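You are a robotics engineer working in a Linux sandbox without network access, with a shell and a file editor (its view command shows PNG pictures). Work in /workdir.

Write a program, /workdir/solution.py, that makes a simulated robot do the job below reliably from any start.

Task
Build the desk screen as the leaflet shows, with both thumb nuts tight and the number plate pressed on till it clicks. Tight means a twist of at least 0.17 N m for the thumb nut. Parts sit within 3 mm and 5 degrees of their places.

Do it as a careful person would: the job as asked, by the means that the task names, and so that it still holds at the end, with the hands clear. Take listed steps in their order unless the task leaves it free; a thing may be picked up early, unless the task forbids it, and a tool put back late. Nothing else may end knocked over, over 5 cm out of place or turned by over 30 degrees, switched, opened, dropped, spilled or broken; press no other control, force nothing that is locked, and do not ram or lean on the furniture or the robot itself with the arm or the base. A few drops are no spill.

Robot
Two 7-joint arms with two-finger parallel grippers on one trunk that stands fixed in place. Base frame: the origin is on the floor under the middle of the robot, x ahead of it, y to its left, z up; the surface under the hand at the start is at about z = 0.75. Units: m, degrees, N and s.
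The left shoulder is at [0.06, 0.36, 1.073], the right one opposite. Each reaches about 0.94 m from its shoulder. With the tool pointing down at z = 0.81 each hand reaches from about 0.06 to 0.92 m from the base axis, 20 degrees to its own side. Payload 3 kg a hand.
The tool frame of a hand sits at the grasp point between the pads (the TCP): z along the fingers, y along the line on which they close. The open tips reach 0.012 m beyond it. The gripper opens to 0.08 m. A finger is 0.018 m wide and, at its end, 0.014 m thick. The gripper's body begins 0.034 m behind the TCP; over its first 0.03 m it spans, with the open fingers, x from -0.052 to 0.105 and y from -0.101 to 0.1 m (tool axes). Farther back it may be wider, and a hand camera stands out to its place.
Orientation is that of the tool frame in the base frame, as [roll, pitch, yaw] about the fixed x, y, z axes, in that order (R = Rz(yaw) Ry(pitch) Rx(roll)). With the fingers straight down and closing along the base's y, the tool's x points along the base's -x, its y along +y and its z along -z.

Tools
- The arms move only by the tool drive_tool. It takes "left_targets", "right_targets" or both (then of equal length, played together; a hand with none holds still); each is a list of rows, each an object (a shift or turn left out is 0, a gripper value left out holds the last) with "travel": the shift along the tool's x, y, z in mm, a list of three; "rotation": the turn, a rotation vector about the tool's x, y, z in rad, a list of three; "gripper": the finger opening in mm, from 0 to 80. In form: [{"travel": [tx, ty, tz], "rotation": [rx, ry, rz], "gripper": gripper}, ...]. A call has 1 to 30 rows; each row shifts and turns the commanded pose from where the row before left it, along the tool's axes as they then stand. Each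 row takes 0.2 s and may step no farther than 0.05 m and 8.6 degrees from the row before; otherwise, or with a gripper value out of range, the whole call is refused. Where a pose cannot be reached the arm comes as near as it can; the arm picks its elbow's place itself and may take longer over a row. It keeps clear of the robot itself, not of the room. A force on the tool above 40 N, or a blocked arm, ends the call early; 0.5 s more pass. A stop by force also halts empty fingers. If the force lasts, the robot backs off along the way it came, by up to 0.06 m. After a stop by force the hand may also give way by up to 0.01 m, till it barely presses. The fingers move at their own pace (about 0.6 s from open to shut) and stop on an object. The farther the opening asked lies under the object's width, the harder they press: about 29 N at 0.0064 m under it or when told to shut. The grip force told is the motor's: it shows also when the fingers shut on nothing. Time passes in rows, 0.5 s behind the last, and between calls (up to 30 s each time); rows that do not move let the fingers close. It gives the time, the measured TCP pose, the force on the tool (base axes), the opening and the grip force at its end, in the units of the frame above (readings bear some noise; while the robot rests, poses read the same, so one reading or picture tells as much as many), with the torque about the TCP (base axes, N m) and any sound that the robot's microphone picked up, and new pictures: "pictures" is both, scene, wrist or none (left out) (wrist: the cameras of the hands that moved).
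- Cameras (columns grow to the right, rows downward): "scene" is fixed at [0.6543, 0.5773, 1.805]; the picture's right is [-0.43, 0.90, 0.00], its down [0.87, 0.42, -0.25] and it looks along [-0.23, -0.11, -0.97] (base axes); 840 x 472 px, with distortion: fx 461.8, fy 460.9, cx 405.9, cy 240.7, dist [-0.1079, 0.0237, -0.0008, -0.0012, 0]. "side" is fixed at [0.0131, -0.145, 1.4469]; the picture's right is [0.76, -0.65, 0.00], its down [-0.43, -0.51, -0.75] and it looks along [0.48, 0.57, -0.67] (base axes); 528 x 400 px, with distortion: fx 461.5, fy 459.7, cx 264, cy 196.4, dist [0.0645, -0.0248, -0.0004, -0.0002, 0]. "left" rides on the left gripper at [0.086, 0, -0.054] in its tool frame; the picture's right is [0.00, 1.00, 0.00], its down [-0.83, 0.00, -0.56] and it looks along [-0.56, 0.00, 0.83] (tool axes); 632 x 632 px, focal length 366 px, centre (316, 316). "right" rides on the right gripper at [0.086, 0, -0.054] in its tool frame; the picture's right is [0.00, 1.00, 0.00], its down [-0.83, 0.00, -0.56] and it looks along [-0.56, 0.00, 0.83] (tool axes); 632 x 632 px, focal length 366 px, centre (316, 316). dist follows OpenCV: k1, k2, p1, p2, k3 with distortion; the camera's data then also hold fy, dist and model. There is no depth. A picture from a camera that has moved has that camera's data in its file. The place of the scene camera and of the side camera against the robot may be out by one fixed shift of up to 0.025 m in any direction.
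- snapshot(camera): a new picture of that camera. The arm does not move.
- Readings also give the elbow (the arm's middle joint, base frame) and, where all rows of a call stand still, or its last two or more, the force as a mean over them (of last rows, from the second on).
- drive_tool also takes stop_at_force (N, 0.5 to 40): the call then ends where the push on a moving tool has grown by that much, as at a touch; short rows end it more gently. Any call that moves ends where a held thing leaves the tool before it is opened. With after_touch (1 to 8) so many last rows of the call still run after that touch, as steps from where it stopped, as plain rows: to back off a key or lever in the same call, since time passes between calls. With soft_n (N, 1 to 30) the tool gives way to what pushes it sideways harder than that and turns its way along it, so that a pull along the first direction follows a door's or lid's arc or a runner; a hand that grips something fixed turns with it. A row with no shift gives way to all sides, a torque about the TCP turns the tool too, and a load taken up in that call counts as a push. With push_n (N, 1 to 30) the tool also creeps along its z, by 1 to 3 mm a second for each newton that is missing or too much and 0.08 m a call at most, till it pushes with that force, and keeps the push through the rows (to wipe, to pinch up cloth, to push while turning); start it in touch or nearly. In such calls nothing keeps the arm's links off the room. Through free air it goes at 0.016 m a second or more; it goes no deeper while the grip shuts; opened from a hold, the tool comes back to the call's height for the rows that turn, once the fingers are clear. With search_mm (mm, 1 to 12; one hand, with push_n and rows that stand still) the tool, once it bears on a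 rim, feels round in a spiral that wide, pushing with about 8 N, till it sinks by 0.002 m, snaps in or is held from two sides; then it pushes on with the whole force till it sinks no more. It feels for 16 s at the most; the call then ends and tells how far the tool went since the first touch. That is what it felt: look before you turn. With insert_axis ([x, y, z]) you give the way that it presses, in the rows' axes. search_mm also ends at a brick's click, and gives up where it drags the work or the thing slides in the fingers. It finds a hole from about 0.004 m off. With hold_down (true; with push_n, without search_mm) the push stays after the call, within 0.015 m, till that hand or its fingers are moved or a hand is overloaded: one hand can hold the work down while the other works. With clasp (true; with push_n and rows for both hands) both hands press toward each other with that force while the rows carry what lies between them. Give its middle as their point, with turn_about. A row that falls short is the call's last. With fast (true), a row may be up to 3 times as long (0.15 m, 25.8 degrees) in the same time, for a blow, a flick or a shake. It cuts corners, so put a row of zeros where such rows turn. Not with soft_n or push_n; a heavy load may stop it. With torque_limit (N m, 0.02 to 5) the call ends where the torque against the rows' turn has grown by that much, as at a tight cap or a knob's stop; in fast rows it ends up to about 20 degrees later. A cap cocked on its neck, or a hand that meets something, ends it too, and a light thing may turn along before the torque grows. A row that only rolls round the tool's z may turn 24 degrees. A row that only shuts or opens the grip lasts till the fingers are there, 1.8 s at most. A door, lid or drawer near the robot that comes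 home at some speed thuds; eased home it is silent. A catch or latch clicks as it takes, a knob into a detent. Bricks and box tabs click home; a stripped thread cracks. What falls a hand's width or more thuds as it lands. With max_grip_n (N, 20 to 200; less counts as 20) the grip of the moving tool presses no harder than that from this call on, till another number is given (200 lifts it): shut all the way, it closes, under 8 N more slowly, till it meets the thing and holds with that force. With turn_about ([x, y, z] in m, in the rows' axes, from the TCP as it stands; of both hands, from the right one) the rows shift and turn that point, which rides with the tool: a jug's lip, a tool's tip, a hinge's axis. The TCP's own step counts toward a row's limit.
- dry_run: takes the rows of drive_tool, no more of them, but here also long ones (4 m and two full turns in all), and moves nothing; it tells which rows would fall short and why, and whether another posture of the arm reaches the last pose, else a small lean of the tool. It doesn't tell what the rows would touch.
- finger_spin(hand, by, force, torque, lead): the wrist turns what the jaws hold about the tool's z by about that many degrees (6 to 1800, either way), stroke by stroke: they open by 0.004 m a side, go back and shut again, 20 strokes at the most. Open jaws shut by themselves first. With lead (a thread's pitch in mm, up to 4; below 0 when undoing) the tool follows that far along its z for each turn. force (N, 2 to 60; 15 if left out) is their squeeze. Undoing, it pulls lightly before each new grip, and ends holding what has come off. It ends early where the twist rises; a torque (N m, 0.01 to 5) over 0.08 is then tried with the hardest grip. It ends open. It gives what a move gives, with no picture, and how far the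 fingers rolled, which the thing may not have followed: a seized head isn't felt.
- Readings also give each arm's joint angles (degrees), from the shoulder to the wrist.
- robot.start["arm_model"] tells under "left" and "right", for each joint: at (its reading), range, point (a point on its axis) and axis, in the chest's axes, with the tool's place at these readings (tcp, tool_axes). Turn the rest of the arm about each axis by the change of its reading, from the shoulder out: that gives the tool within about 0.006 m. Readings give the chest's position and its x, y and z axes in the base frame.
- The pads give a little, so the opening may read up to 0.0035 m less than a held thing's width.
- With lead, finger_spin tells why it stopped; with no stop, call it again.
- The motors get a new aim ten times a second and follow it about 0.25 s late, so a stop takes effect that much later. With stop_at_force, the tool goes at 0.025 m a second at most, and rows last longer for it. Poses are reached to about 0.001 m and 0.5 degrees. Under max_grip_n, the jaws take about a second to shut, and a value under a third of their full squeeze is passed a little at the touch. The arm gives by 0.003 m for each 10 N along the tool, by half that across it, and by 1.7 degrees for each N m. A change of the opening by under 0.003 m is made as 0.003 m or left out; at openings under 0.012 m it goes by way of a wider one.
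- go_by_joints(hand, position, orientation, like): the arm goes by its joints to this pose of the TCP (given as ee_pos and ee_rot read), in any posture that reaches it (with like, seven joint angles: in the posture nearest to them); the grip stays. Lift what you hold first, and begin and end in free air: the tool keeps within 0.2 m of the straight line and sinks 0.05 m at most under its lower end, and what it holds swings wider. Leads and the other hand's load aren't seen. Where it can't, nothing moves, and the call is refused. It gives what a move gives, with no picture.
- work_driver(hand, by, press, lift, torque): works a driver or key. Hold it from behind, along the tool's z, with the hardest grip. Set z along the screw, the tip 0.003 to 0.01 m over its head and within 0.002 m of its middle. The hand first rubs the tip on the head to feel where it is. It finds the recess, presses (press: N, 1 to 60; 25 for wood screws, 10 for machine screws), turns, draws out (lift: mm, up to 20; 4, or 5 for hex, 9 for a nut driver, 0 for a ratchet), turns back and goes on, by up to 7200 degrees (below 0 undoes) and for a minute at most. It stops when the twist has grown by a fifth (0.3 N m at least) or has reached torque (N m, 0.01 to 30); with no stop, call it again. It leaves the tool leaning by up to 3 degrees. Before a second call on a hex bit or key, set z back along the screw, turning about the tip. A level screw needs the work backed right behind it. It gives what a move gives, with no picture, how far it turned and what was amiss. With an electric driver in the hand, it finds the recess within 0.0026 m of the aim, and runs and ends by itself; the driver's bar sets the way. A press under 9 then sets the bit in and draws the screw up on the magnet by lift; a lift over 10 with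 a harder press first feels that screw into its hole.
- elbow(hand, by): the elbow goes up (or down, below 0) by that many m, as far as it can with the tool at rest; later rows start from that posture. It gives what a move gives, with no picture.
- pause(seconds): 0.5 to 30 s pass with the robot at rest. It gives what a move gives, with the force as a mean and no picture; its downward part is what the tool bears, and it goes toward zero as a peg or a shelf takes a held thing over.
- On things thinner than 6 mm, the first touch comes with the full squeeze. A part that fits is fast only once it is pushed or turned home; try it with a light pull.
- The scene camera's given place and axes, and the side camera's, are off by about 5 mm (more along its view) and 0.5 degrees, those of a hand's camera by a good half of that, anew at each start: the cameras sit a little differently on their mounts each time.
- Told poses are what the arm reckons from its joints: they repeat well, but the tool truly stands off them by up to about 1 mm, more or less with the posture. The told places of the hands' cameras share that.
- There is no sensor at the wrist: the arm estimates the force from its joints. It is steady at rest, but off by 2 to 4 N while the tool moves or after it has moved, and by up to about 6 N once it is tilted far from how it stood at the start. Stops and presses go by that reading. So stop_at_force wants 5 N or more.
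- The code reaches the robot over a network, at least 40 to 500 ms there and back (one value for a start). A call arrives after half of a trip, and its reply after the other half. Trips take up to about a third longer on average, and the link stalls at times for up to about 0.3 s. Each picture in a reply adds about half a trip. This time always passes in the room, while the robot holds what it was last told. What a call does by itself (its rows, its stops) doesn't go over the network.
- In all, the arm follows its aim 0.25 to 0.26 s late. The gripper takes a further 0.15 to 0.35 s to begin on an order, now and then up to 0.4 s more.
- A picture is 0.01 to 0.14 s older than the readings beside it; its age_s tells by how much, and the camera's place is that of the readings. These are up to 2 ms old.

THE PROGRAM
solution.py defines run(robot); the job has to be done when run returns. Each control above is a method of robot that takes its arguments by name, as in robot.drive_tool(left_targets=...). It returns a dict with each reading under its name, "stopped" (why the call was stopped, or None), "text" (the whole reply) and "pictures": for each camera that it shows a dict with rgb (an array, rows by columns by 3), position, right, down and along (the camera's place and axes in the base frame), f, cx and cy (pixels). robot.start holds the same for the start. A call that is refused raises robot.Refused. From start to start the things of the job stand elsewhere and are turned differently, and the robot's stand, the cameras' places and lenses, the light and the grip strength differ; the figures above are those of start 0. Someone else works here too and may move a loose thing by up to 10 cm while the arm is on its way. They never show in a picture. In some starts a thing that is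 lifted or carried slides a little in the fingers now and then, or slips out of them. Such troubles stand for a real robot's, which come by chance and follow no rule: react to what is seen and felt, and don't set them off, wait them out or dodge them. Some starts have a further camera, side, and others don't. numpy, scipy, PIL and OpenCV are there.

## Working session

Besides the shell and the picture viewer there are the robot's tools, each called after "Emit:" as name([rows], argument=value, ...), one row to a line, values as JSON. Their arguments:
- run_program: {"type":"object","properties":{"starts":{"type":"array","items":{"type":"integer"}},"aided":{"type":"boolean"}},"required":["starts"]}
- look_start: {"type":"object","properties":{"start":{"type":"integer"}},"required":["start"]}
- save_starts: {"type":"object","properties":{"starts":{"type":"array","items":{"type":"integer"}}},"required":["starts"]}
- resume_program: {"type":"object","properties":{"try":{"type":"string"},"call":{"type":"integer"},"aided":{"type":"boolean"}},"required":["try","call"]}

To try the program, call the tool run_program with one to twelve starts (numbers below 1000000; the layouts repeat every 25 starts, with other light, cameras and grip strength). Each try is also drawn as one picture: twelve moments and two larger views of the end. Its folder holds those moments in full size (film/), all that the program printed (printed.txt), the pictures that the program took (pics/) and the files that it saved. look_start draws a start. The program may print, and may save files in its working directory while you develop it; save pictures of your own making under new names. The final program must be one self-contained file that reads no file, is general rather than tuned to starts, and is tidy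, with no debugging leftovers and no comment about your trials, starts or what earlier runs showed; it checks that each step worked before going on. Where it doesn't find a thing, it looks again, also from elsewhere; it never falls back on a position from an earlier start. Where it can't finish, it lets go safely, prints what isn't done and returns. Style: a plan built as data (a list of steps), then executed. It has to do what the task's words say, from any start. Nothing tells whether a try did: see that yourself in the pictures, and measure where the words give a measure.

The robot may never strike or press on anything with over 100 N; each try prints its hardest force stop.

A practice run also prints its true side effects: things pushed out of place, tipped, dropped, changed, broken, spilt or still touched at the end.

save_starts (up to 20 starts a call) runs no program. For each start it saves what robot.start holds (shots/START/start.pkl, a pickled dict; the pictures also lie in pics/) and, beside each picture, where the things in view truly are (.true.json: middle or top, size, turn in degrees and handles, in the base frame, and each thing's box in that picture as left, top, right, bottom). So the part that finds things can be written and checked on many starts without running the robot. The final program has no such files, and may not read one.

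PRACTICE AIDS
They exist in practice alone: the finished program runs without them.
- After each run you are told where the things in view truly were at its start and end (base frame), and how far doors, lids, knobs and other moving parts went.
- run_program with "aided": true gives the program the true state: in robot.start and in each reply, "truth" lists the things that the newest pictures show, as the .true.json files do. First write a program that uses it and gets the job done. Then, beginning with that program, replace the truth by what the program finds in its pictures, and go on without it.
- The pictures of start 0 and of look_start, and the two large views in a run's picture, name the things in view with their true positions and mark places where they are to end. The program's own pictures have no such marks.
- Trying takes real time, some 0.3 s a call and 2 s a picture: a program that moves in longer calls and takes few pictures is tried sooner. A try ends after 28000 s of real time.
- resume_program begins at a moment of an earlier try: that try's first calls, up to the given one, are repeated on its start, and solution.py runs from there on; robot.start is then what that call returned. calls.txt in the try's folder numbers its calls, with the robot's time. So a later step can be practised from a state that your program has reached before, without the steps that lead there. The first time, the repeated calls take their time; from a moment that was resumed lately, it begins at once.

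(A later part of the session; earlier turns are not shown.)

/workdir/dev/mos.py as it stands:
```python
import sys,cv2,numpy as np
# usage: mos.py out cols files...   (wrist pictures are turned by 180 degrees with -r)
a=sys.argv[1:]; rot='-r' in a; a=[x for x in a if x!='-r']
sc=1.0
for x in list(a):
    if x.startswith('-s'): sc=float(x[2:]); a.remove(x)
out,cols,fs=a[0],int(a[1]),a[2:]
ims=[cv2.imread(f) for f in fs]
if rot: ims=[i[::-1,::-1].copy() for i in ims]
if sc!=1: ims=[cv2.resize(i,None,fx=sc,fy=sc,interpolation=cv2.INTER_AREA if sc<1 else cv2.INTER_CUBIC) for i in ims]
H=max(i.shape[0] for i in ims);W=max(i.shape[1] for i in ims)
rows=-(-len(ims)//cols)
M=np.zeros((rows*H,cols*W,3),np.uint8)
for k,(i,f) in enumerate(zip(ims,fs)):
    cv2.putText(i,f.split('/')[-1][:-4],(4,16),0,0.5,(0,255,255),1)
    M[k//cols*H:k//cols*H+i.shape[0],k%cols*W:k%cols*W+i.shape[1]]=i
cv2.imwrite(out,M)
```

Emit:
run_program(starts=[0,3,5,8], aided=true)

```text
start 0: the program crashed; ended at 234 s after 80 calls; force stops 0; side effects: none; picture: runs/010_start0/film.png
truly, at the start (base frame, m): screen foot middle [0.499, 0.481, 0.769], turned 60.0 degrees; grooved post middle [0.501, 0.201, 0.862], turned -93.0 degrees; grooved post middle [0.581, 0.198, 0.862], turned -3.0 degrees; pin board middle [0.453, 0.842, 0.804], turned 11.0 degrees; joining rail middle [0.473, 0.739, 0.782], turned 11.0 degrees; frosted pane middle [0.464, 0.788, 0.787], turned 11.0 degrees; top rail middle [0.466, 0.103, 0.777], turned -3.0 degrees; thumb nut middle [0.448, 0.151, 0.779], turned -93.0 degrees; thumb nut middle [0.538, 0.146, 0.78], turned -93.0 degrees; number plate middle [0.386, 0.207, 0.792], turned -3.0 degrees; fittings board middle [0.469, 0.158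, 0.761], turned -93.0 degrees; light switch rocker middle [0.885, 0.15, 1.193], turned to 7.0 degrees (shut -7.0, open 7.0); panel stand middle [0.463, 0.793, 0.761], turned -79.0 degrees
truly, at the end (base frame, m): screen foot middle [0.499, 0.481, 0.769], turned 60.0 degrees; grooved post middle [0.425, 0.35, 0.869], turned 61.0 degrees; grooved post middle [0.573, 0.611, 0.869], turned -120.0 degrees; pin board middle [0.499, 0.481, 0.838], turned 60.0 degrees; joining rail middle [0.473, 0.739, 0.782], turned 11.0 degrees; frosted pane middle [0.464, 0.788, 0.787], turned 11.0 degrees; top rail middle [0.466, 0.103, 0.777], turned -3.0 degrees; thumb nut middle [0.448, 0.151, 0.779], turned -93.0 degrees; thumb nut middle [0.538, 0.146, 0.78], turned -93.0 degrees; number plate middle [0.386, 0.207, 0.792], turned -3.0 degrees; fittings board middle [0.469, 0.158, 0.761], turned -93.0 degrees
truly, parts that move: light switch rocker turns from -7 (shut) to 7 (open) degrees: 7 at the start, 7 to 7 on the way, 7 at the end
[ 0.09 -0.11 -0.1  -0.01  0.   -0.25] [500.05 481.98 749.9 ] y60.49 t0.01
[ 218.7 #77] locate foot  [35] q0.20 moved [-1.1   0.5   0.64 -0.01 -0.   -0.22] [484.94 455.24 750.64] y60.53 t0.01
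[ 218.7 #77] locate foot  [35] q0.34 moved [-2.05 -0.57  0.78 -0.   -0.   -0.28] [511.41 501.88 750.78] y60.47 t0.00
[ 218.7 #77] locate pin board  [35] q0.51 moved [-0.06  0.46 -0.06  0.33  0.   -0.19] [498.2  479.92 788.43] y60.45 t0.55
[ 224.2 #78] locate pin board  [36] q0.26 moved [ 2.98 -0.5  -0.63 -0.64 -0.1  -0.09] [500.1  482.27 787.8 ] y60.35 t0.16
[ 229.3 #79] locate foot  [37] q0.30 moved [ 0.95 -2.23 -0.31 -0.    0.   -0.13] [466.46 495.72 749.69] y60.61 t0.00
[ 229.3 #79] locate foot  [37] q0.19 moved [ 1.08 -2.91 -0.21  0.   -0.   -0.13] [473.12 507.5  749.79] y60.62 t0.00
[ 229.3 #79] locate foot  [37] q0.35 moved [ 0.19  1.58  0.69 -0.    0.   -0.09] [516.76 482.92 750.69] y60.65 t0.00
[ 229.3 #79] locate foot  [37] q0.40 moved [3.18 0.1  0.1  0.   0.   0.02] [503.62 478.74 750.1 ] y58.62 t0.00
[ 233.6 #80] locate foot  [38] q0.26 moved [ 2.35 -0.08  0.86 -0.01 -0.   -0.23] [487.27 459.99 750.86] y60.52 t0.01
[ 233.6 #80] locate foot  [38] q0.49 moved [-1.41  0.34  0.86 -0.01 -0.   -0.2 ] [499.07 480.91 750.86] y60.55 t0.01
[ 233.6 #80] locate foot  [38] q0.33 moved [-1.24 -0.73  0.64 -0.01 -0.   -0.2 ] [492.08 468.54 750.64] y60.55 t0.01
[ 233.6 #80] locate foot  [38] q0.35 moved [ 0.15 -0.9   0.4  -0.01  0.   -0.25] [510.92 501.67 750.4 ] y60.50 t0.01
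[ 233.6 #80] locate pin board  [38] q0.51 moved [ 1.63  0.13 -0.94  0.15  0.01 -0.09] [497.9  480.34 788.46] y60.41 t0.70
[ 233.6 #80] TROUBLE Trouble the pin board could not be measured
Traceback (most recent call last):
  File "solution.py", line 1127, in run
    drop_panel(cell, cell.parts['pin board'], 38, 170)
    ~~~~~~~~~~^^^^^^^^^^^^^^^^^^^^^^^^^^^^^^^^^^^^^^^^
  File "solution.py", line 1116, in drop_panel
    cell.study(arm, arm.aim.R, [(panel, vec(np.sign(grip.R[0, 0]) * 130, 0, panel.shape.points[:, 2].max()))])
    ~~~~~~~~~~^^^^^^^^^^^^^^^^^^^^^^^^^^^^^^^^^^^^^^^^^^^^^^^^^^^^^^^^^^^^^^^^^^^^^^^^^^^^^^^^^^^^^^^^^^^^^^^^
  File "solution.py", line 981, in study
    raise Trouble(f'the {lost[0].name} could not be measured')
<run_path>.Trouble: the pin board could not be measured

start 3: the program crashed; ended at 316 s after 113 calls; force stops 0; side effects: screen pins is still touched; picture: runs/010_start3/film.png
truly, at the start (base frame, m): screen foot middle [0.452, 0.082, 0.769], turned 107.0 degrees; grooved post middle [0.637, -0.226, 0.862], turned -98.0 degrees; grooved post middle [0.716, -0.237, 0.862], turned -8.0 degrees; pin board middle [0.521, 0.463, 0.804], turned 17.0 degrees; joining rail middle [0.551, 0.362, 0.782], turned 17.0 degrees; frosted pane middle [0.536, 0.41, 0.787], turned 17.0 degrees; top rail middle [0.593, -0.32, 0.777], turned -8.0 degrees; thumb nut middle [0.58, -0.271, 0.779], turned -98.0 degrees; thumb nut middle [0.669, -0.284, 0.78], turned -98.0 degrees; number plate middle [0.523, -0.209, 0.792], turned -8.0 degrees; fittings board middle [0.601, -0.266, 0.761], turned -98.0 degrees; panel stand middle [0.535, 0.415, 0.761], turned -73.0 degrees; screen leaflet middle [0.825, 0.33, 0.883],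 turned -90.0 degrees
truly, at the end (base frame, m): screen foot middle [0.452, 0.082, 0.769], turned 107.0 degrees; grooved post middle [0.407, 0.225, 0.869], turned -73.0 degrees; grooved post middle [0.496, -0.061, 0.869], turned 107.0 degrees; pin board middle [0.448, 0.092, 1.021], turned -73.0 degrees; joining rail middle [0.551, 0.362, 0.782], turned 17.0 degrees; frosted pane middle [0.536, 0.41, 0.787], turned 17.0 degrees; top rail middle [0.593, -0.32, 0.777], turned -8.0 degrees; thumb nut middle [0.58, -0.271, 0.779], turned -98.0 degrees; thumb nut middle [0.669, -0.284, 0.78], turned -98.0 degrees; number plate middle [0.523, -0.209, 0.792], turned -8.0 degrees
3.09] y179.57 t177.22
bottom [ -6.01   2.08 123.08   0.39   3.78   0.21] [ 1.8 -2.6 -0.3]
[ 296.9 #104] truth pin board [ 450.   94. 1020.] -72.0 20
[ 296.9 #104] feel False miss [-0.55  0.94 -0.2  -0.81  0.14 -0.04] F [ 0.8 -1.2 -4.6] T [0.06, -0.31, 0.04] q [ 41 -11  -5 134  -3  56 -35]
[ 299.3 #105] locate pin board HELD [45] q0.43 moved [-0.    0.12  0.1   0.08 -0.53  0.21] [ 2.88 -2.83 83.02] y179.34 t177.63
[ 301.8 #106] truth pin board [ 449.   91. 1011.] -73.0 18
[ 306.2 #108] settle [ 0.45 -0.16  0.02 -0.4  -0.43  0.26]
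[ 307.8 #109] truth pin board [ 449.   92. 1002.] -73.0 18
[ 307.8 #109] feel False miss [ 0.18 -0.31 -0.06 -0.06  0.04 -0.18] F [-1.1 -2.  -1.1] T [0.16, -0.31, 0.33] q [ 40 -10  -4 136  -2  52 -37]
[ 308.8 #110] locate pin board HELD [46] q0.38 moved [ 0.    0.06 -0.12 -0.    0.6   0.09] [ 3.76 -2.8  83.11] y179.26 t177.23
entered False [ -0.46  -0.94 164.93  -0.06   0.56  -0.08]
[ 311.3 #111] TEXT stopped in row 3 (left hand): the force on the tool changed by as much as was asked; the commanded pose now lies on the row's line, as far along as the tool got ('l', array([ 451.2,   80.9, 1011.1]), array([-0.1, -1. , -1.8]))
[ 311.3 #111] truth pin board [449.  92. 978.] -73.0 20
[ 311.3 #111] feel True miss [  0.48  -1.01 144.24   1.98   0.54  -0.17] F [-0.1 -1.  -1.8] T [0.28, -0.13, -0.02] q [ 40  -8  -4 137  -3  50 -35]
[ 312.3 #112] locate pin board HELD [47] q0.34 moved [ 0.    0.1  -0.47  0.05  0.57  0.12] [ 4.6  -2.66 83.55] y179.16 t176.82
bottom [ -3.43  -0.41 139.82   0.12   3.13   0.04] [ 0.  -1.  -1.7]
[ 315.5 #113] feel False miss [-0.82  0.29 -0.36 -0.18  0.1  -0.18] F [-1.2 -0.8 -3.8] T [0.15, -0.14, 0.17] q [ 40 -12  -4 135  -2  54 -37]
[ 315.5 #113] TROUBLE Trouble the pin board does not go in
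Traceback (most recent call last):
  File "solution.py", line 1127, in run
    drop_panel(cell, cell.parts['pin board'], 38, 170)
    ~~~~~~~~~~^^^^^^^^^^^^^^^^^^^^^^^^^^^^^^^^^^^^^^^^
  File "solution.py", line 1113, in drop_panel
    seat = lower(cell, arm, lambda: min(seats(), key=lambda s: abs(wrap(s.yaw - seat.yaw))), [], entry, np.array([(-145, 0, 0), (145, 0, 0)]))
  File "solution.py", line 1088, in lower
    raise Trouble(f'the {part.name} does not go in')
<run_path>.Trouble: the pin board does not go in

start 5: the program crashed; ended at 277 s after 115 calls; force stops 0; side effects: screen pins is still touched; picture: runs/010_start5/film.png
truly, at the start (base frame, m): screen foot middle [0.563, 0.325, 0.769], turned 174.0 degrees; grooved post middle [0.481, 0.147, 0.862], turned -83.0 degrees; grooved post middle [0.56, 0.156, 0.862], turned 7.0 degrees; pin board middle [0.485, 0.653, 0.804], turned -22.0 degrees; joining rail middle [0.446, 0.555, 0.782], turned -22.0 degrees; frosted pane middle [0.465, 0.602, 0.787], turned -22.0 degrees; top rail middle [0.462, 0.044, 0.777], turned 7.0 degrees; thumb nut middle [0.437, 0.088, 0.779], turned -83.0 degrees; thumb nut middle [0.526, 0.098, 0.78], turned -83.0 degrees; number plate middle [0.366, 0.134, 0.792], turned 7.0 degrees; panel stand middle [0.467, 0.607, 0.761], turned -112.0 degrees; light switch rocker middle [0.885, 0.1, 1.193], turned to 7.0 degrees (shut -7.0, open 7.0); fittings board middle [0.456, 0.098, 0.761], turned -83.0 degrees
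truly, at the end (base frame, m): screen foot middle [0.563, 0.325, 0.769], turned 174.0 degrees; grooved post middle [0.414, 0.34, 0.869], turned -6.0 degrees; grooved post middle [0.712, 0.311, 0.869], turned 174.0 degrees; pin board middle [0.552, 0.325, 1.021], turned -5.0 degrees; joining rail middle [0.446, 0.555, 0.782], turned -22.0 degrees; frosted pane middle [0.465, 0.602, 0.787], turned -22.0 degrees; top rail middle [0.462, 0.044, 0.777], turned 7.0 degrees; thumb nut middle [0.437, 0.088, 0.779], turned -83.0 degrees; thumb nut middle [0.526, 0.098, 0.78], turned -83.0 degrees; number plate middle [0.366, 0.134, 0.792], turned 7.0 degrees; fittings board middle [0.456, 0.098, 0.761], turned -83.0 degrees; light switch rocker middle [0.885, 0.1, 1.193], turned to 7.0 degrees (shut -7.0, open 7.0); panel stand middle [0.467, 0.606, 0.761], turned -112.0 degrees
truly, parts that move: light switch rocker turns from -7 (shut) to 7 (open) degrees: 7 at the start, 7 to 7 on the way, 7 at the end
.8   0.06 84.55] y-179.79 t174.45
bottom [ -2.45   1.55 148.75   0.31   1.75   0.13] [-0.2  1.  -1. ]
[ 261.6 #106] feel False miss [-0.85  0.09 -0.17 -0.19 -0.6  -0.03] F [ 2.2  1.3 -0.3] T [-0.23, 0.04, 0.12] q [ 26 -10 -22 132  -4  52   2]
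[ 263.8 #107] locate pin board HELD [44] q0.20 moved [-0.    0.04  0.17 -0.    2.35  0.13] [12.23  0.11 83.95] y-179.93 t172.10
[ 267.8 #109] truth pin board [ 551.  325. 1012.] -5.0 13
[ 269.8 #110] settle [ 0.02  0.14  0.22 -0.01 -0.21 -0.3 ]
[ 271.2 #111] truth pin board [ 552.  325. 1002.] -5.0 13
[ 271.2 #111] feel False miss [ 0.35  0.01 -0.64  0.03  0.1  -0.07] F [ 1.8 -0.5 -1.8] T [0.0, -0.08, 0.06] q [ 25  -9 -21 136  -4  45   2]
[ 272.0 #112] locate pin board HELD [45] q0.30 moved [-0.03  0.06  2.33  0.12  1.61  0.14] [14.23  0.33 81.27] y179.93 t170.49
entered False [ -2.04  -0.68 167.05   0.14   1.71   0.07]
[ 273.5 #113] TEXT stopped in row 2 (left hand): the force on the tool changed by as much as was asked; the commanded pose now lies on the row's line, as far along as the tool got ('l', array([ 563.2,  325.1, 1029.7]), array([ 2.1, -0.4,  0.2]))
[ 273.5 #113] truth pin board [551. 325. 994.] -6.0 13
[ 273.5 #113] feel True miss [  0.05   0.01 160.86  -0.11   0.71  -0.1 ] F [ 2.1 -0.4  0.2] T [-0.02, 0.17, 0.04] q [ 25  -8 -21 136  -4  45   1]
[ 274.3 #114] locate pin board HELD [46] q0.33 moved [0.   0.02 0.02 0.15 0.13 0.  ] [14.41  0.56 81.21] y179.93 t170.35
bottom [ -3.84  -0.64 159.81   0.29   2.34   0.07] [ 2.3 -0.5  2.8]
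[ 276.5 #115] truth pin board [ 552.  325. 1021.] -5.0 12
[ 276.5 #115] feel False miss [-0.15 -0.09 -0.04  0.14 -0.92  0.36] F [ 2.3  0.8 -2. ] T [-0.17, 0.0, 0.07] q [ 25 -11 -20 135  -5  47   3]
[ 276.5 #115] TROUBLE Trouble the pin board does not go in
Traceback (most recent call last):
  File "solution.py", line 1127, in run
    drop_panel(cell, cell.parts['pin board'], 38, 170)
    ~~~~~~~~~~^^^^^^^^^^^^^^^^^^^^^^^^^^^^^^^^^^^^^^^^
  File "solution.py", line 1113, in drop_panel
    seat = lower(cell, arm, lambda: min(seats(), key=lambda s: abs(wrap(s.yaw - seat.yaw))), [], entry, np.array([(-145, 0, 0), (145, 0, 0)]))
  File "solution.py", line 1088, in lower
    raise Trouble(f'the {part.name} does not go in')
<run_path>.Trouble: the pin board does not go in

start 8: the program crashed; ended at 132 s after 41 calls; force stops 0; side effects: screen post1 is still touched; picture: runs/010_start8/film.png
truly, at the start (base frame, m): screen foot middle [0.533, 0.094, 0.769], turned -143.0 degrees; grooved post middle [0.658, -0.185, 0.862], turned -110.0 degrees; grooved post middle [0.733, -0.212, 0.862], turned -20.0 degrees; pin board middle [0.499, 0.429, 0.804], turned -6.0 degrees; joining rail middle [0.488, 0.324, 0.782], turned -6.0 degrees; frosted pane middle [0.493, 0.374, 0.787], turned -6.0 degrees; top rail middle [0.596, -0.269, 0.777], turned -20.0 degrees; thumb nut middle [0.593, -0.218, 0.779], turned -110.0 degrees; thumb nut middle [0.678, -0.248, 0.78], turned -110.0 degrees; number plate middle [0.55, -0.146, 0.792], turned -20.0 degrees; fittings board middle [0.615, -0.217, 0.761], turned -110.0 degrees; screen leaflet middle [0.825, 0.33, 0.883], turned -90.0 degrees; panel stand middle [0.494, 0.379, 0.761], turned -96.0 degrees
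truly, at the end (base frame, m): screen foot middle [0.533, 0.094, 0.769], turned -143.0 degrees; grooved post middle [0.414, 0.004, 0.869], turned 37.0 degrees; grooved post middle [0.655, 0.167, 0.914], turned -143.0 degrees; pin board middle [0.499, 0.429, 0.804], turned -6.0 degrees; joining rail middle [0.488, 0.324, 0.782], turned -6.0 degrees; frosted pane middle [0.493, 0.374, 0.787], turned -6.0 degrees; top rail middle [0.596, -0.269, 0.777], turned -20.0 degrees; thumb nut middle [0.593, -0.218, 0.779], turned -110.0 degrees; thumb nut middle [0.678, -0.248, 0.78], turned -110.0 degrees; number plate middle [0.55, -0.146, 0.792], turned -20.0 degrees; screen leaflet middle [0.825, 0.33, 0.883], turned -90.0 degrees; panel stand middle [0.494, 0.379, 0.761], turned -96.0 degrees
st  [15] q0.71 moved [-0.59  0.06  0.12  0.1   0.08  0.69] [414.07   3.39 762.63] y37.61 t0.08
post off seat [-0.92  0.01  0.6   0.    0.08  0.55]
grasp right -16.998969555059716
[ 108.4 #33] locate outer post  [16] q0.72 moved [-0.7   0.33 -0.14 -0.05  0.14  0.24] [ 733.15 -211.96  754.31] y-19.44 t0.09
[ 114.2 #35] settle [ 0.06  0.05 -0.11]
[ 117.5 #36] feel False miss [-0.04 -0.25 -0.41 -0.06 -0.05  0.04] F [0.4 0.  0.6] T [0.12, -0.06, 0.14] q [  -5   34   21   92  -14   57 -140]
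[ 119.0 #37] grip 0 22.0 30.1 [ 0.5 -0.1  0.8]
[ 121.2 #38] truth grooved post [ 733. -212.  886.] -19.0 0
[ 121.2 #38] feel False miss [ 0.06 -0.05 -0.61 -0.06 -0.05  0.04] F [-0.1  1.1 -1. ] T [-0.04, 0.07, -0.09] q [  -5   32   22   91  -13   59 -140]
[ 122.6 #39] truth grooved post [ 733. -212.  906.] -19.0 0
[ 122.6 #39] locate outer post HELD [17] q0.96 moved [ 0.94  0.01  0.51  0.02 -0.07 -0.08] [  0.93  -0.08 185.27] y0.08 t179.92
[ 129.8 #40] truth grooved post [662. 134. 914.] -143.0 0
[ 129.8 #40] locate foot  [18] q0.84 moved [ 0.19  0.8  -0.13  0.    0.    0.09] [534.19  95.07 749.91] y37.15 t0.00
[ 131.7 #41] TEXT right hand out of reach, approached as far as the arm can: row 3 (row 3: the arm is stretched; short by 0.006 m and 0.0 degrees) ('r', array([656.4, 167. , 993.7]), array([ 0.8,  0.6, -1.6]))
[ 131.7 #41] truth grooved post [656. 167. 915.] -143.0 0
[ 131.7 #41] TROUBLE Trouble the right arm cannot reach its aim
Traceback (most recent call last):
  File "solution.py", line 1126, in run
    stand_post(cell, b, -end)
    ~~~~~~~~~~^^^^^^^^^^^^^^^
  File "solution.py", line 1096, in stand_post
    seat = lower(cell, arm, lambda: socket_seat(cell, end), [cell.foot], BEAM_TOP - SOCKET_FLOOR, np.zeros((1, 3)))
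  File "solution.py", line 1071, in lower
    view = arm.look(find_seat().raised(entry + 14) @ part.pose.inv)
  File "solution.py", line 728, in look
    self.travel(goal, opening=opening, picture=True)
    ~~~~~~~~~~~^^^^^^^^^^^^^^^^^^^^^^^^^^^^^^^^^^^^^
  File "solution.py", line 721, in travel
    self.glide(self.route(goal), **options)
    ~~~~~~~~~~^^^^^^^^^^^^^^^^^^^^^^^^^^^^^
  File "solution.py", line 692, in glide
    raise Trouble(f'the {self.hand} arm cannot reach its aim')
<run_path>.Trouble: the right arm cannot reach its aim
```

```bash
cd /workdir && for s in 0 3 5; do echo "=== $s"; grep -v "locate foot" runs/010_start$s/printed.txt | awk '/post off seat/{n++} n>=2' | sed 's/the force on the tool changed by as much.*got//' | cut -c1-220 | head -42; done
```

```text
=== 0
post off seat [ 0.3   0.2   0.09 -0.02 -0.14  0.29]
grasp left 45
[ 144.7 #54] locate pin board  [23] q0.67 moved [-0.28  1.19 -0.16  0.17  0.05 -0.03] [452.71 842.36 753.88] y11.18 t0.18
[ 150.3 #56] settle [-0.34 -0.33  0.42]
[ 153.0 #57] feel False miss [-0.24 -0.23  0.22 -0.    0.15  0.12] F [1.  0.5 1.8] T [-0.02, -0.04, -0.01] q [-53  31   2 111  -2  37 -38]
[ 154.1 #58] grip 0 12.1 29.1 [ 1.  -0.3  3.7]
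[ 156.1 #59] truth pin board [453. 842. 829.] 11.0 0
[ 156.1 #59] feel False miss [-0.64 -0.23  0.62 -0.    0.15  0.12] F [ 1.1  1.5 -2.1] T [0.01, -0.01, -0.05] q [-53  28   2 112  -2  40 -38]
[ 157.3 #60] truth pin board [452. 842. 849.] 11.0 0
[ 157.3 #60] locate pin board HELD [24] q0.85 moved [-0.   -0.2   2.56  0.12 -0.26 -0.01] [-0.75 -0.03 81.65] y-179.99 t179.72
[ 164.2 #61] truth pin board [ 495.  425. 1059.] 56.0 0
[ 166.9 #62] truth pin board [498. 388. 999.] 60.0 0
[ 171.4 #63] truth pin board [ 639.  636. 1000.] 60.0 0
[ 171.4 #63] locate inner post  [25] q0.76 moved [-0.73 -0.85  0.   -0.22  0.1   0.21] [425.86 349.87 762.37] y61.10 t0.12
[ 171.4 #63] locate outer post  [26] q0.68 moved [-1.25 -0.72 -0.12 -0.19  0.26 -0.67] [573.15 612.28 762.39] y-119.89 t0.25
span 286.4005269595824
[ 175.9 #64] truth pin board [ 499.  481. 1019.] 60.0 0
[ 175.9 #64] locate pin board HELD [27] q0.79 moved [ 0.   -0.08  0.36 -0.13  0.13  0.03] [-0.55 -0.29 81.3 ] y179.98 t179.87
[ 178.0 #65] truth pin board [ 499.  481. 1010.] 60.0 0
[ 178.0 #65] settle [-0.33 -0.32  0.06 -0.11 -0.45 -0.31]
[ 179.4 #66] truth pin board [ 499.  481. 1000.] 60.0 0
[ 179.4 #66] feel False miss [ 0.52 -0.39 -0.32 -0.07  0.03 -0.05] F [0.9 1.  0.5] T [-0.06, 0.21, 0.08] q [-44 -15  28 139   9  55  38]
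[ 180.1 #67] locate pin board HELD [28] q0.80 moved [-0.    0.   -0.24 -0.09  0.12  0.01] [-0.38 -0.42 81.54] y179.96 t179.90
entered False [ -0.36  -0.78 164.54  -0.1    0.2   -0.04]
[ 187.7 #68] TEXT stopped in row 15 (left hand):  ('l', array([499.2, 480.7, 872. ]), array([0.3, 0.9, 2.4]))
[ 187.7 #68] truth pin board [499. 481. 838.] 60.0 0
[ 187.7 #68] feel True miss [ 0.12  0.01  6.28  0.02 -0.02 -0.05] F [0.3 0.9 2.4] T [-0.37, 0.17, 0.11] q [-44   7  28 146  -6  28  50]
[ 188.4 #69] locate pin board HELD [29] q0.85 moved [0.   0.   0.12 0.06 0.05 0.01] [-0.3  -0.33 81.41] y179.96 t179.94
bottom [-0.23 -0.2   2.17 -0.04  0.15 -0.03] [0.4 0.9 0.6]
[ 189.7 #70] grip 26 26.0 0.1 [0.3 0.9 1.3]
[ 194.3 #72] locate pin board  [30] q0.39 moved [ 3.94  0.25 -2.65 -0.1  -0.29  0.02] [501.29 484.12 787.93] y60.46 t0.20
[ 203.7 #74] locate pin board  [32] q0.51 moved [-2.72  0.43 -1.58  0.26 -0.19  0.2 ] [498.49 479.72 788.46] y60.70 t0.22
[ 209.2 #75] locate pin board  [33] q0.27 moved [ 2.89 -0.4  -0.56 -0.36 -0.15 -0.31] [500.24 482.04 787.89] y60.39 t0.24
[ 218.7 #77] locate pin board  [35] q0.51 moved [-0.06  0.46 -0.06  0.33  0.   -0.19] [498.2  479.92 788.43] y60.45 t0.55
[ 224.2 #78] locate pin board  [36] q0.26 moved [ 2.98 -0.5  -0.63 -0.64 -0.1  -0.09] [500.1  482.27 787.8 ] y60.35 t0.16
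[ 233.6 #80] locate pin board  [38] q0.51 moved [ 1.63  0.13 -0.94  0.15  0.01 -0.09] [497.9  480.34 788.46] y60.41 t0.70
[ 233.6 #80] TROUBLE Trouble the pin board could not be measured
Traceback (most recent call last):
=== 3
post off seat [ 0.12  0.63  0.07  0.17 -0.05 -0.35]
grasp left 45
[ 167.9 #53] calibrated left [ 3.7   1.13 -2.04 -0.16 -0.15 -0.14]
[ 173.1 #54] locate pin board  [26] q0.68 moved [-1.64  0.61  1.71  0.5   0.11  0.12] [517.89 463.31 754.73] y16.78 t0.61
[ 177.8 #55] settle [0.01 0.14 0.18]
[ 180.7 #56] feel False miss [ 0.61  0.04  0.48 -0.25 -0.16 -0.18] F [ 0.3 -0.2  0.3] T [-0.1, -0.38, 0.31] q [ 14  14 -24 143  13  25  -5]
[ 182.1 #57] grip 0 12.0 36.1 [ 0.3 -0.3  0.5]
[ 184.5 #58] truth pin board [520. 463. 829.] 17.0 0
[ 184.5 #58] feel False miss [ 0.01 -0.16  0.58 -0.25 -0.16 -0.18] F [-1.2  0.1 -3.9] T [-0.07, -0.44, -0.03] q [ 15  10 -26 143   9  28  -2]
[ 185.9 #59] truth pin board [520. 463. 849.] 17.0 0
[ 185.9 #59] locate pin board HELD [27] q0.69 moved [ 0.   -0.02 -0.96 -0.11 -0.26  0.18] [ 0.42 -0.18 85.44] y179.82 t179.72
[ 193.2 #60] truth pin board [ 385.  145. 1052.] -73.0 0
[ 195.2 #61] truth pin board [385. 146. 998.] -73.0 0
[ 200.1 #62] truth pin board [ 470. -128.  998.] -73.0 0
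[ 200.1 #62] locate inner post  [28] q0.71 moved [-0.51  0.08  0.25  0.07  0.12 -0.07] [406.65 225.86 761.71] y-72.31 t0.14
[ 200.1 #62] locate outer post  [29] q0.84 moved [-0.4  -1.6  -0.43 -0.49  0.18 -0.02] [497.1  -60.31 761.38] y106.83 t0.34
span 286.06559769882233
[ 205.0 #63] truth pin board [ 452.   81. 1022.] -73.0 0
[ 205.0 #63] locate pin board HELD [30] q0.67 moved [ 0.    0.05  0.98 -0.59 -2.04  0.27] [-2.59 -0.98 84.42] y179.53 t177.60
[ 207.4 #64] truth pin board [ 452.   82. 1011.] -73.0 2
[ 209.6 #65] settle [ 0.12 -0.58 -0.47  0.37 -0.5   0.06]
[ 211.1 #66] truth pin board [ 452.   82. 1003.] -73.0 2
[ 211.1 #66] feel False miss [ 0.18 -0.1   0.29 -0.   -0.02  0.05] F [ 0.2 -2.  -2.2] T [0.08, -0.23, 0.28] q [ 48  -9 -12 133  -4  57 -34]
[ 212.1 #67] locate pin board HELD [31] q0.80 moved [ 0.   -0.04  0.25 -0.49 -0.34  0.04] [-3.08 -1.73 84.15] y179.48 t177.11
entered False [  0.77  -0.52 165.64  -0.47  -0.34   0.1 ]
[ 219.8 #68] TEXT stopped in row 15 (left hand):  ('l', array([451.6,  82.5, 878.3]), array([-2.1,  0.5, -3.6]))
[ 219.8 #68] truth pin board [452.  82. 843.] -73.0 1
[ 219.8 #68] feel True miss [-0.02  0.2  10.09 -0.44  0.06  0.16] F [-2.1  0.5 -3.6] T [-0.3, -0.03, 0.37] q [ 47   8 -11 141   0  32 -37]
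[ 220.8 #69] locate pin board HELD [32] q0.66 moved [ 0.   -0.03  0.26 -0.5  -0.45  0.11] [-3.73 -2.48 83.85] y179.36 t176.48
bottom [ 1.64 -1.46  6.81 -1.17 -1.19  0.41] [-2.8  0.8 -3.8]
[ 229.3 #70] feel False miss [ 0.18 -1.6   0.09  0.51  0.03 -0.15] F [-0.9  0.  -3.9] T [-0.03, -0.32, -0.17] q [ 46 -10  -9 131  -4  60 -34]
[ 231.8 #71] locate pin board HELD [33] q0.71 moved [-0.03 -0.07 -0.09 -0.07 -2.65 -0.12] [-7.6  -2.61 83.68] y179.40 t174.00
[ 234.2 #72] truth grooved post [495. -63. 870.] 107.0 2
[ 236.4 #73] settle [-0.09 -0.37  0.26  0.45 -0.2  -0.46]
[ 238.0 #74] feel False miss [ 0.14  0.18  0.5   0.8  -0.06  0.11] F [ 0.5 -1.5  0.1] T [0.44, -0.17, 0.24] q [ 45  -7  -8 131  -7  60 -32]
[ 239.0 #75] locate pin board HELD [34] q0.78 moved [-0.01 -0.02  0.27 -0.08 -1.49 -0.08] [-9.73 -2.71 83.18] y179.43 t172.54
entered False [  0.85   0.51 165.66   0.22  -0.75   0.03]
[ 240.6 #76] TEXT stopped in row 1 (left hand):  ('l', array([ 451.9,   82.1, 1033.2]), array([-1.4, -0.6, -3. ]))
[ 240.6 #76] truth pin board [453.  83. 998.] -73.0 5
[ 240.6 #76] feel True miss [  0.14  -0.22 165.4    0.36   0.01  -0.07] F [-1.4 -0.6 -3. ] T [0.17, -0.23, -0.02] q [ 45  -7  -8 132  -7  59 -32]
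[ 241.6 #77] locate pin board HELD [35] q0.78 moved [-0.03  0.06 -0.31  0.11  2.47  0.07] [-6.13 -2.54 83.84] y179.44 t174.94
bottom [ -1.77   0.2  161.4    0.12   1.33  -0.07] [-1.3 -0.5 -3.1]
=== 5
post off seat [-0.02  0.1   0.49 -0.05 -0.15  0.35]
grasp left 45
[ 134.2 #47] locate pin board  [23] q0.19 moved [-6.66 -0.12  0.04 -0.08 -0.06  0.04] [479.97 655.11 754.21] y-21.70 t0.10
[ 140.2 #48] weigh panel stand 24 q0.85 [465.9  607.49 749.76] y-21.54 t0.00
[ 140.2 #48] weigh panel stand 24 q0.46 [461.99 597.61 749.83] y158.36 t0.00
[ 140.2 #48] locate pin board  [24] q0.83 moved [ 0.26 -0.22 -0.1  -0.1   0.07 -0.08] [484.42 653.7  753.66] y-21.62 t0.12
[ 147.3 #49] locate pin board  [25] q0.67 moved [-2.24 -0.87  0.93 -0.19  0.36 -0.19] [482.02 653.72 754.59] y-21.81 t0.52
[ 151.6 #50] settle [ 0.33  0.01 -0.59]
[ 154.3 #51] feel False miss [ 0.43  0.01 -0.19  0.17 -0.1  -0.19] F [1.3 1.6 0.5] T [-0.26, -0.02, 0.0] q [ 17  28 -48 132  38  35 -83]
[ 155.3 #52] grip 0 12.0 32.6 [ 1.5  1.3 -0.1]
[ 157.3 #53] truth pin board [484. 653. 829.] -22.0 0
[ 157.3 #53] feel False miss [ 0.23 -0.09  0.01  0.08 -0.07 -0.19] F [ 0.7  0.5 -3.3] T [-0.08, -0.1, 0.15] q [ 20  25 -52 133  33  37 -80]
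[ 158.5 #54] truth pin board [484. 653. 849.] -22.0 0
[ 158.5 #54] locate pin board HELD [26] q0.83 moved [-0.03 -0.08  1.77 -0.17 -0.11  0.09] [ 0.4  -0.32 82.05] y179.91 t179.80
[ 165.4 #55] truth pin board [ 479.  287. 1060.] -6.0 0
[ 167.4 #56] truth pin board [ 479.  288. 1000.] -5.0 0
[ 171.9 #57] truth pin board [ 755.  261. 1000.] -5.0 0
[ 171.9 #57] locate inner post  [27] q0.75 moved [-0.17  0.94 -0.18  0.24 -0.05 -0.07] [413.21 340.53 761.87] y-5.43 t0.10
[ 171.9 #57] locate outer post  [28] q0.81 moved [-0.19 -0.39 -0.48 -0.08  0.11  0.1 ] [711.9  312.41 762.02] y175.01 t0.13
span 285.99918136780565
[ 176.5 #58] truth pin board [ 558.  327. 1018.] -6.0 15
[ 176.5 #58] locate pin board HELD [29] q0.33 moved [ 0.   -0.06  0.19 -0.09  0.93 -0.04] [ 1.73 -0.52 81.83] y179.95 t179.14
[ 178.8 #59] truth pin board [ 550.  327. 1009.] -5.0 14
[ 188.7 #64] settle [-0.02 -0.4   0.1   0.05  0.43 -0.01]
[ 190.1 #65] truth pin board [ 550.  327. 1001.] -5.0 15
[ 190.1 #65] feel False miss [ 0.17  0.25  0.74 -0.16  0.04  0.17] F [-0.4  2.6 -0.3] T [-0.28, -0.17, 0.13] q [ 34  -6 -29 131  -4  54   1]
[ 190.9 #66] locate pin board HELD [30] q0.31 moved [-0.01 -0.07  0.09  0.02  1.73 -0.09] [ 4.22 -0.56 81.65] y-179.95 t177.43
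entered False [ -2.37  -0.02 165.69  -0.15   1.76   0.07]
[ 193.0 #67] TEXT stopped in row 3 (left hand):  ('l', array([ 563.4,  325.7, 1010.4]), array([0.6, 0.7, 0.8]))
[ 193.0 #67] truth grooved post [411. 340. 870.] -6.0 1
[ 193.0 #67] truth pin board [546. 327. 977.] -5.0 21
[ 193.0 #67] feel True miss [  0.17  -0.45 144.54   0.16   1.31   0.17] F [0.6 0.7 0.8] T [-0.04, 0.28, 0.17] q [ 33  -3 -29 131  -2  52   0]
[ 193.8 #68] locate pin board HELD [31] q0.19 moved [-0.    0.09 -0.17  0.03  0.17  0.04] [ 4.47 -0.43 81.81] y-179.98 t177.27
bottom [ -4.31  -0.45 141.98  -0.12   2.73   0.11] [1.4 0.6 3.5]
[ 196.7 #69] truth pin board [ 547.  327. 1019.] -6.0 18
[ 196.7 #69] feel False miss [-1.13  0.35 -0.36 -0.18 -1.17 -0.33] F [ 1.7  0.9 -2. ] T [-0.11, 0.0, 0.13] q [ 33  -8 -28 130  -5  55   2]
[ 198.9 #70] locate pin board HELD [32] q0.25 moved [ 0.   -0.08 -0.34  0.04  0.27 -0.11] [ 4.87 -0.45 82.13] y-179.87 t177.00
[ 205.0 #73] settle [-0.12  0.18 -0.09 -0.17 -0.3   0.93]
[ 206.4 #74] feel False miss [-0.55 -0.31 -0.08  0.1  -0.21 -0.1 ] F [ 0.6  1.1 -1.7] T [-0.13, -0.26, 0.15] q [ 32  -8 -27 133  -5  51   2]
[ 207.2 #75] locate pin board HELD [33] q0.20 moved [ 0.   -0.08  0.4   0.07 -0.35 -0.2 ] [ 4.36 -0.44 81.75] y-179.67 t177.35
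entered False [  0.26  -0.17 165.32   0.19  -0.55  -0.3 ]
[ 208.9 #76] TEXT stopped in row 2 (left hand):  ('l', array([ 562.1,  326.4, 1020. ]), array([ 1.4,  1. , -1.3]))
```

```bash
cd /workdir && sed -n 55,60p runs/010_start5/calls.txt | cut -c1-600; ls runs/010_start5/film; python3 dev/mos.py dev/m.png 4 -r -s0.7 runs/010_start5/v0{23,25,26,27,28,29}.png runs/010_start3/v0{26,27,30,31}.png runs/010_start0/v0{30,32}.png
```

```text
55 165.4 s drive_tool
56 167.4 s drive_tool
57 171.9 s drive_tool
58 176.5 s drive_tool
59 178.8 s drive_tool
60 180.8 s drive_tool
00_0s.png
01_34s.png
02_47s.png
03_70s.png
04_87s.png
05_107s.png
06_132s.png
07_152s.png
08_187s.png
09_218s.png
10_245s.png
11_277s.png
```

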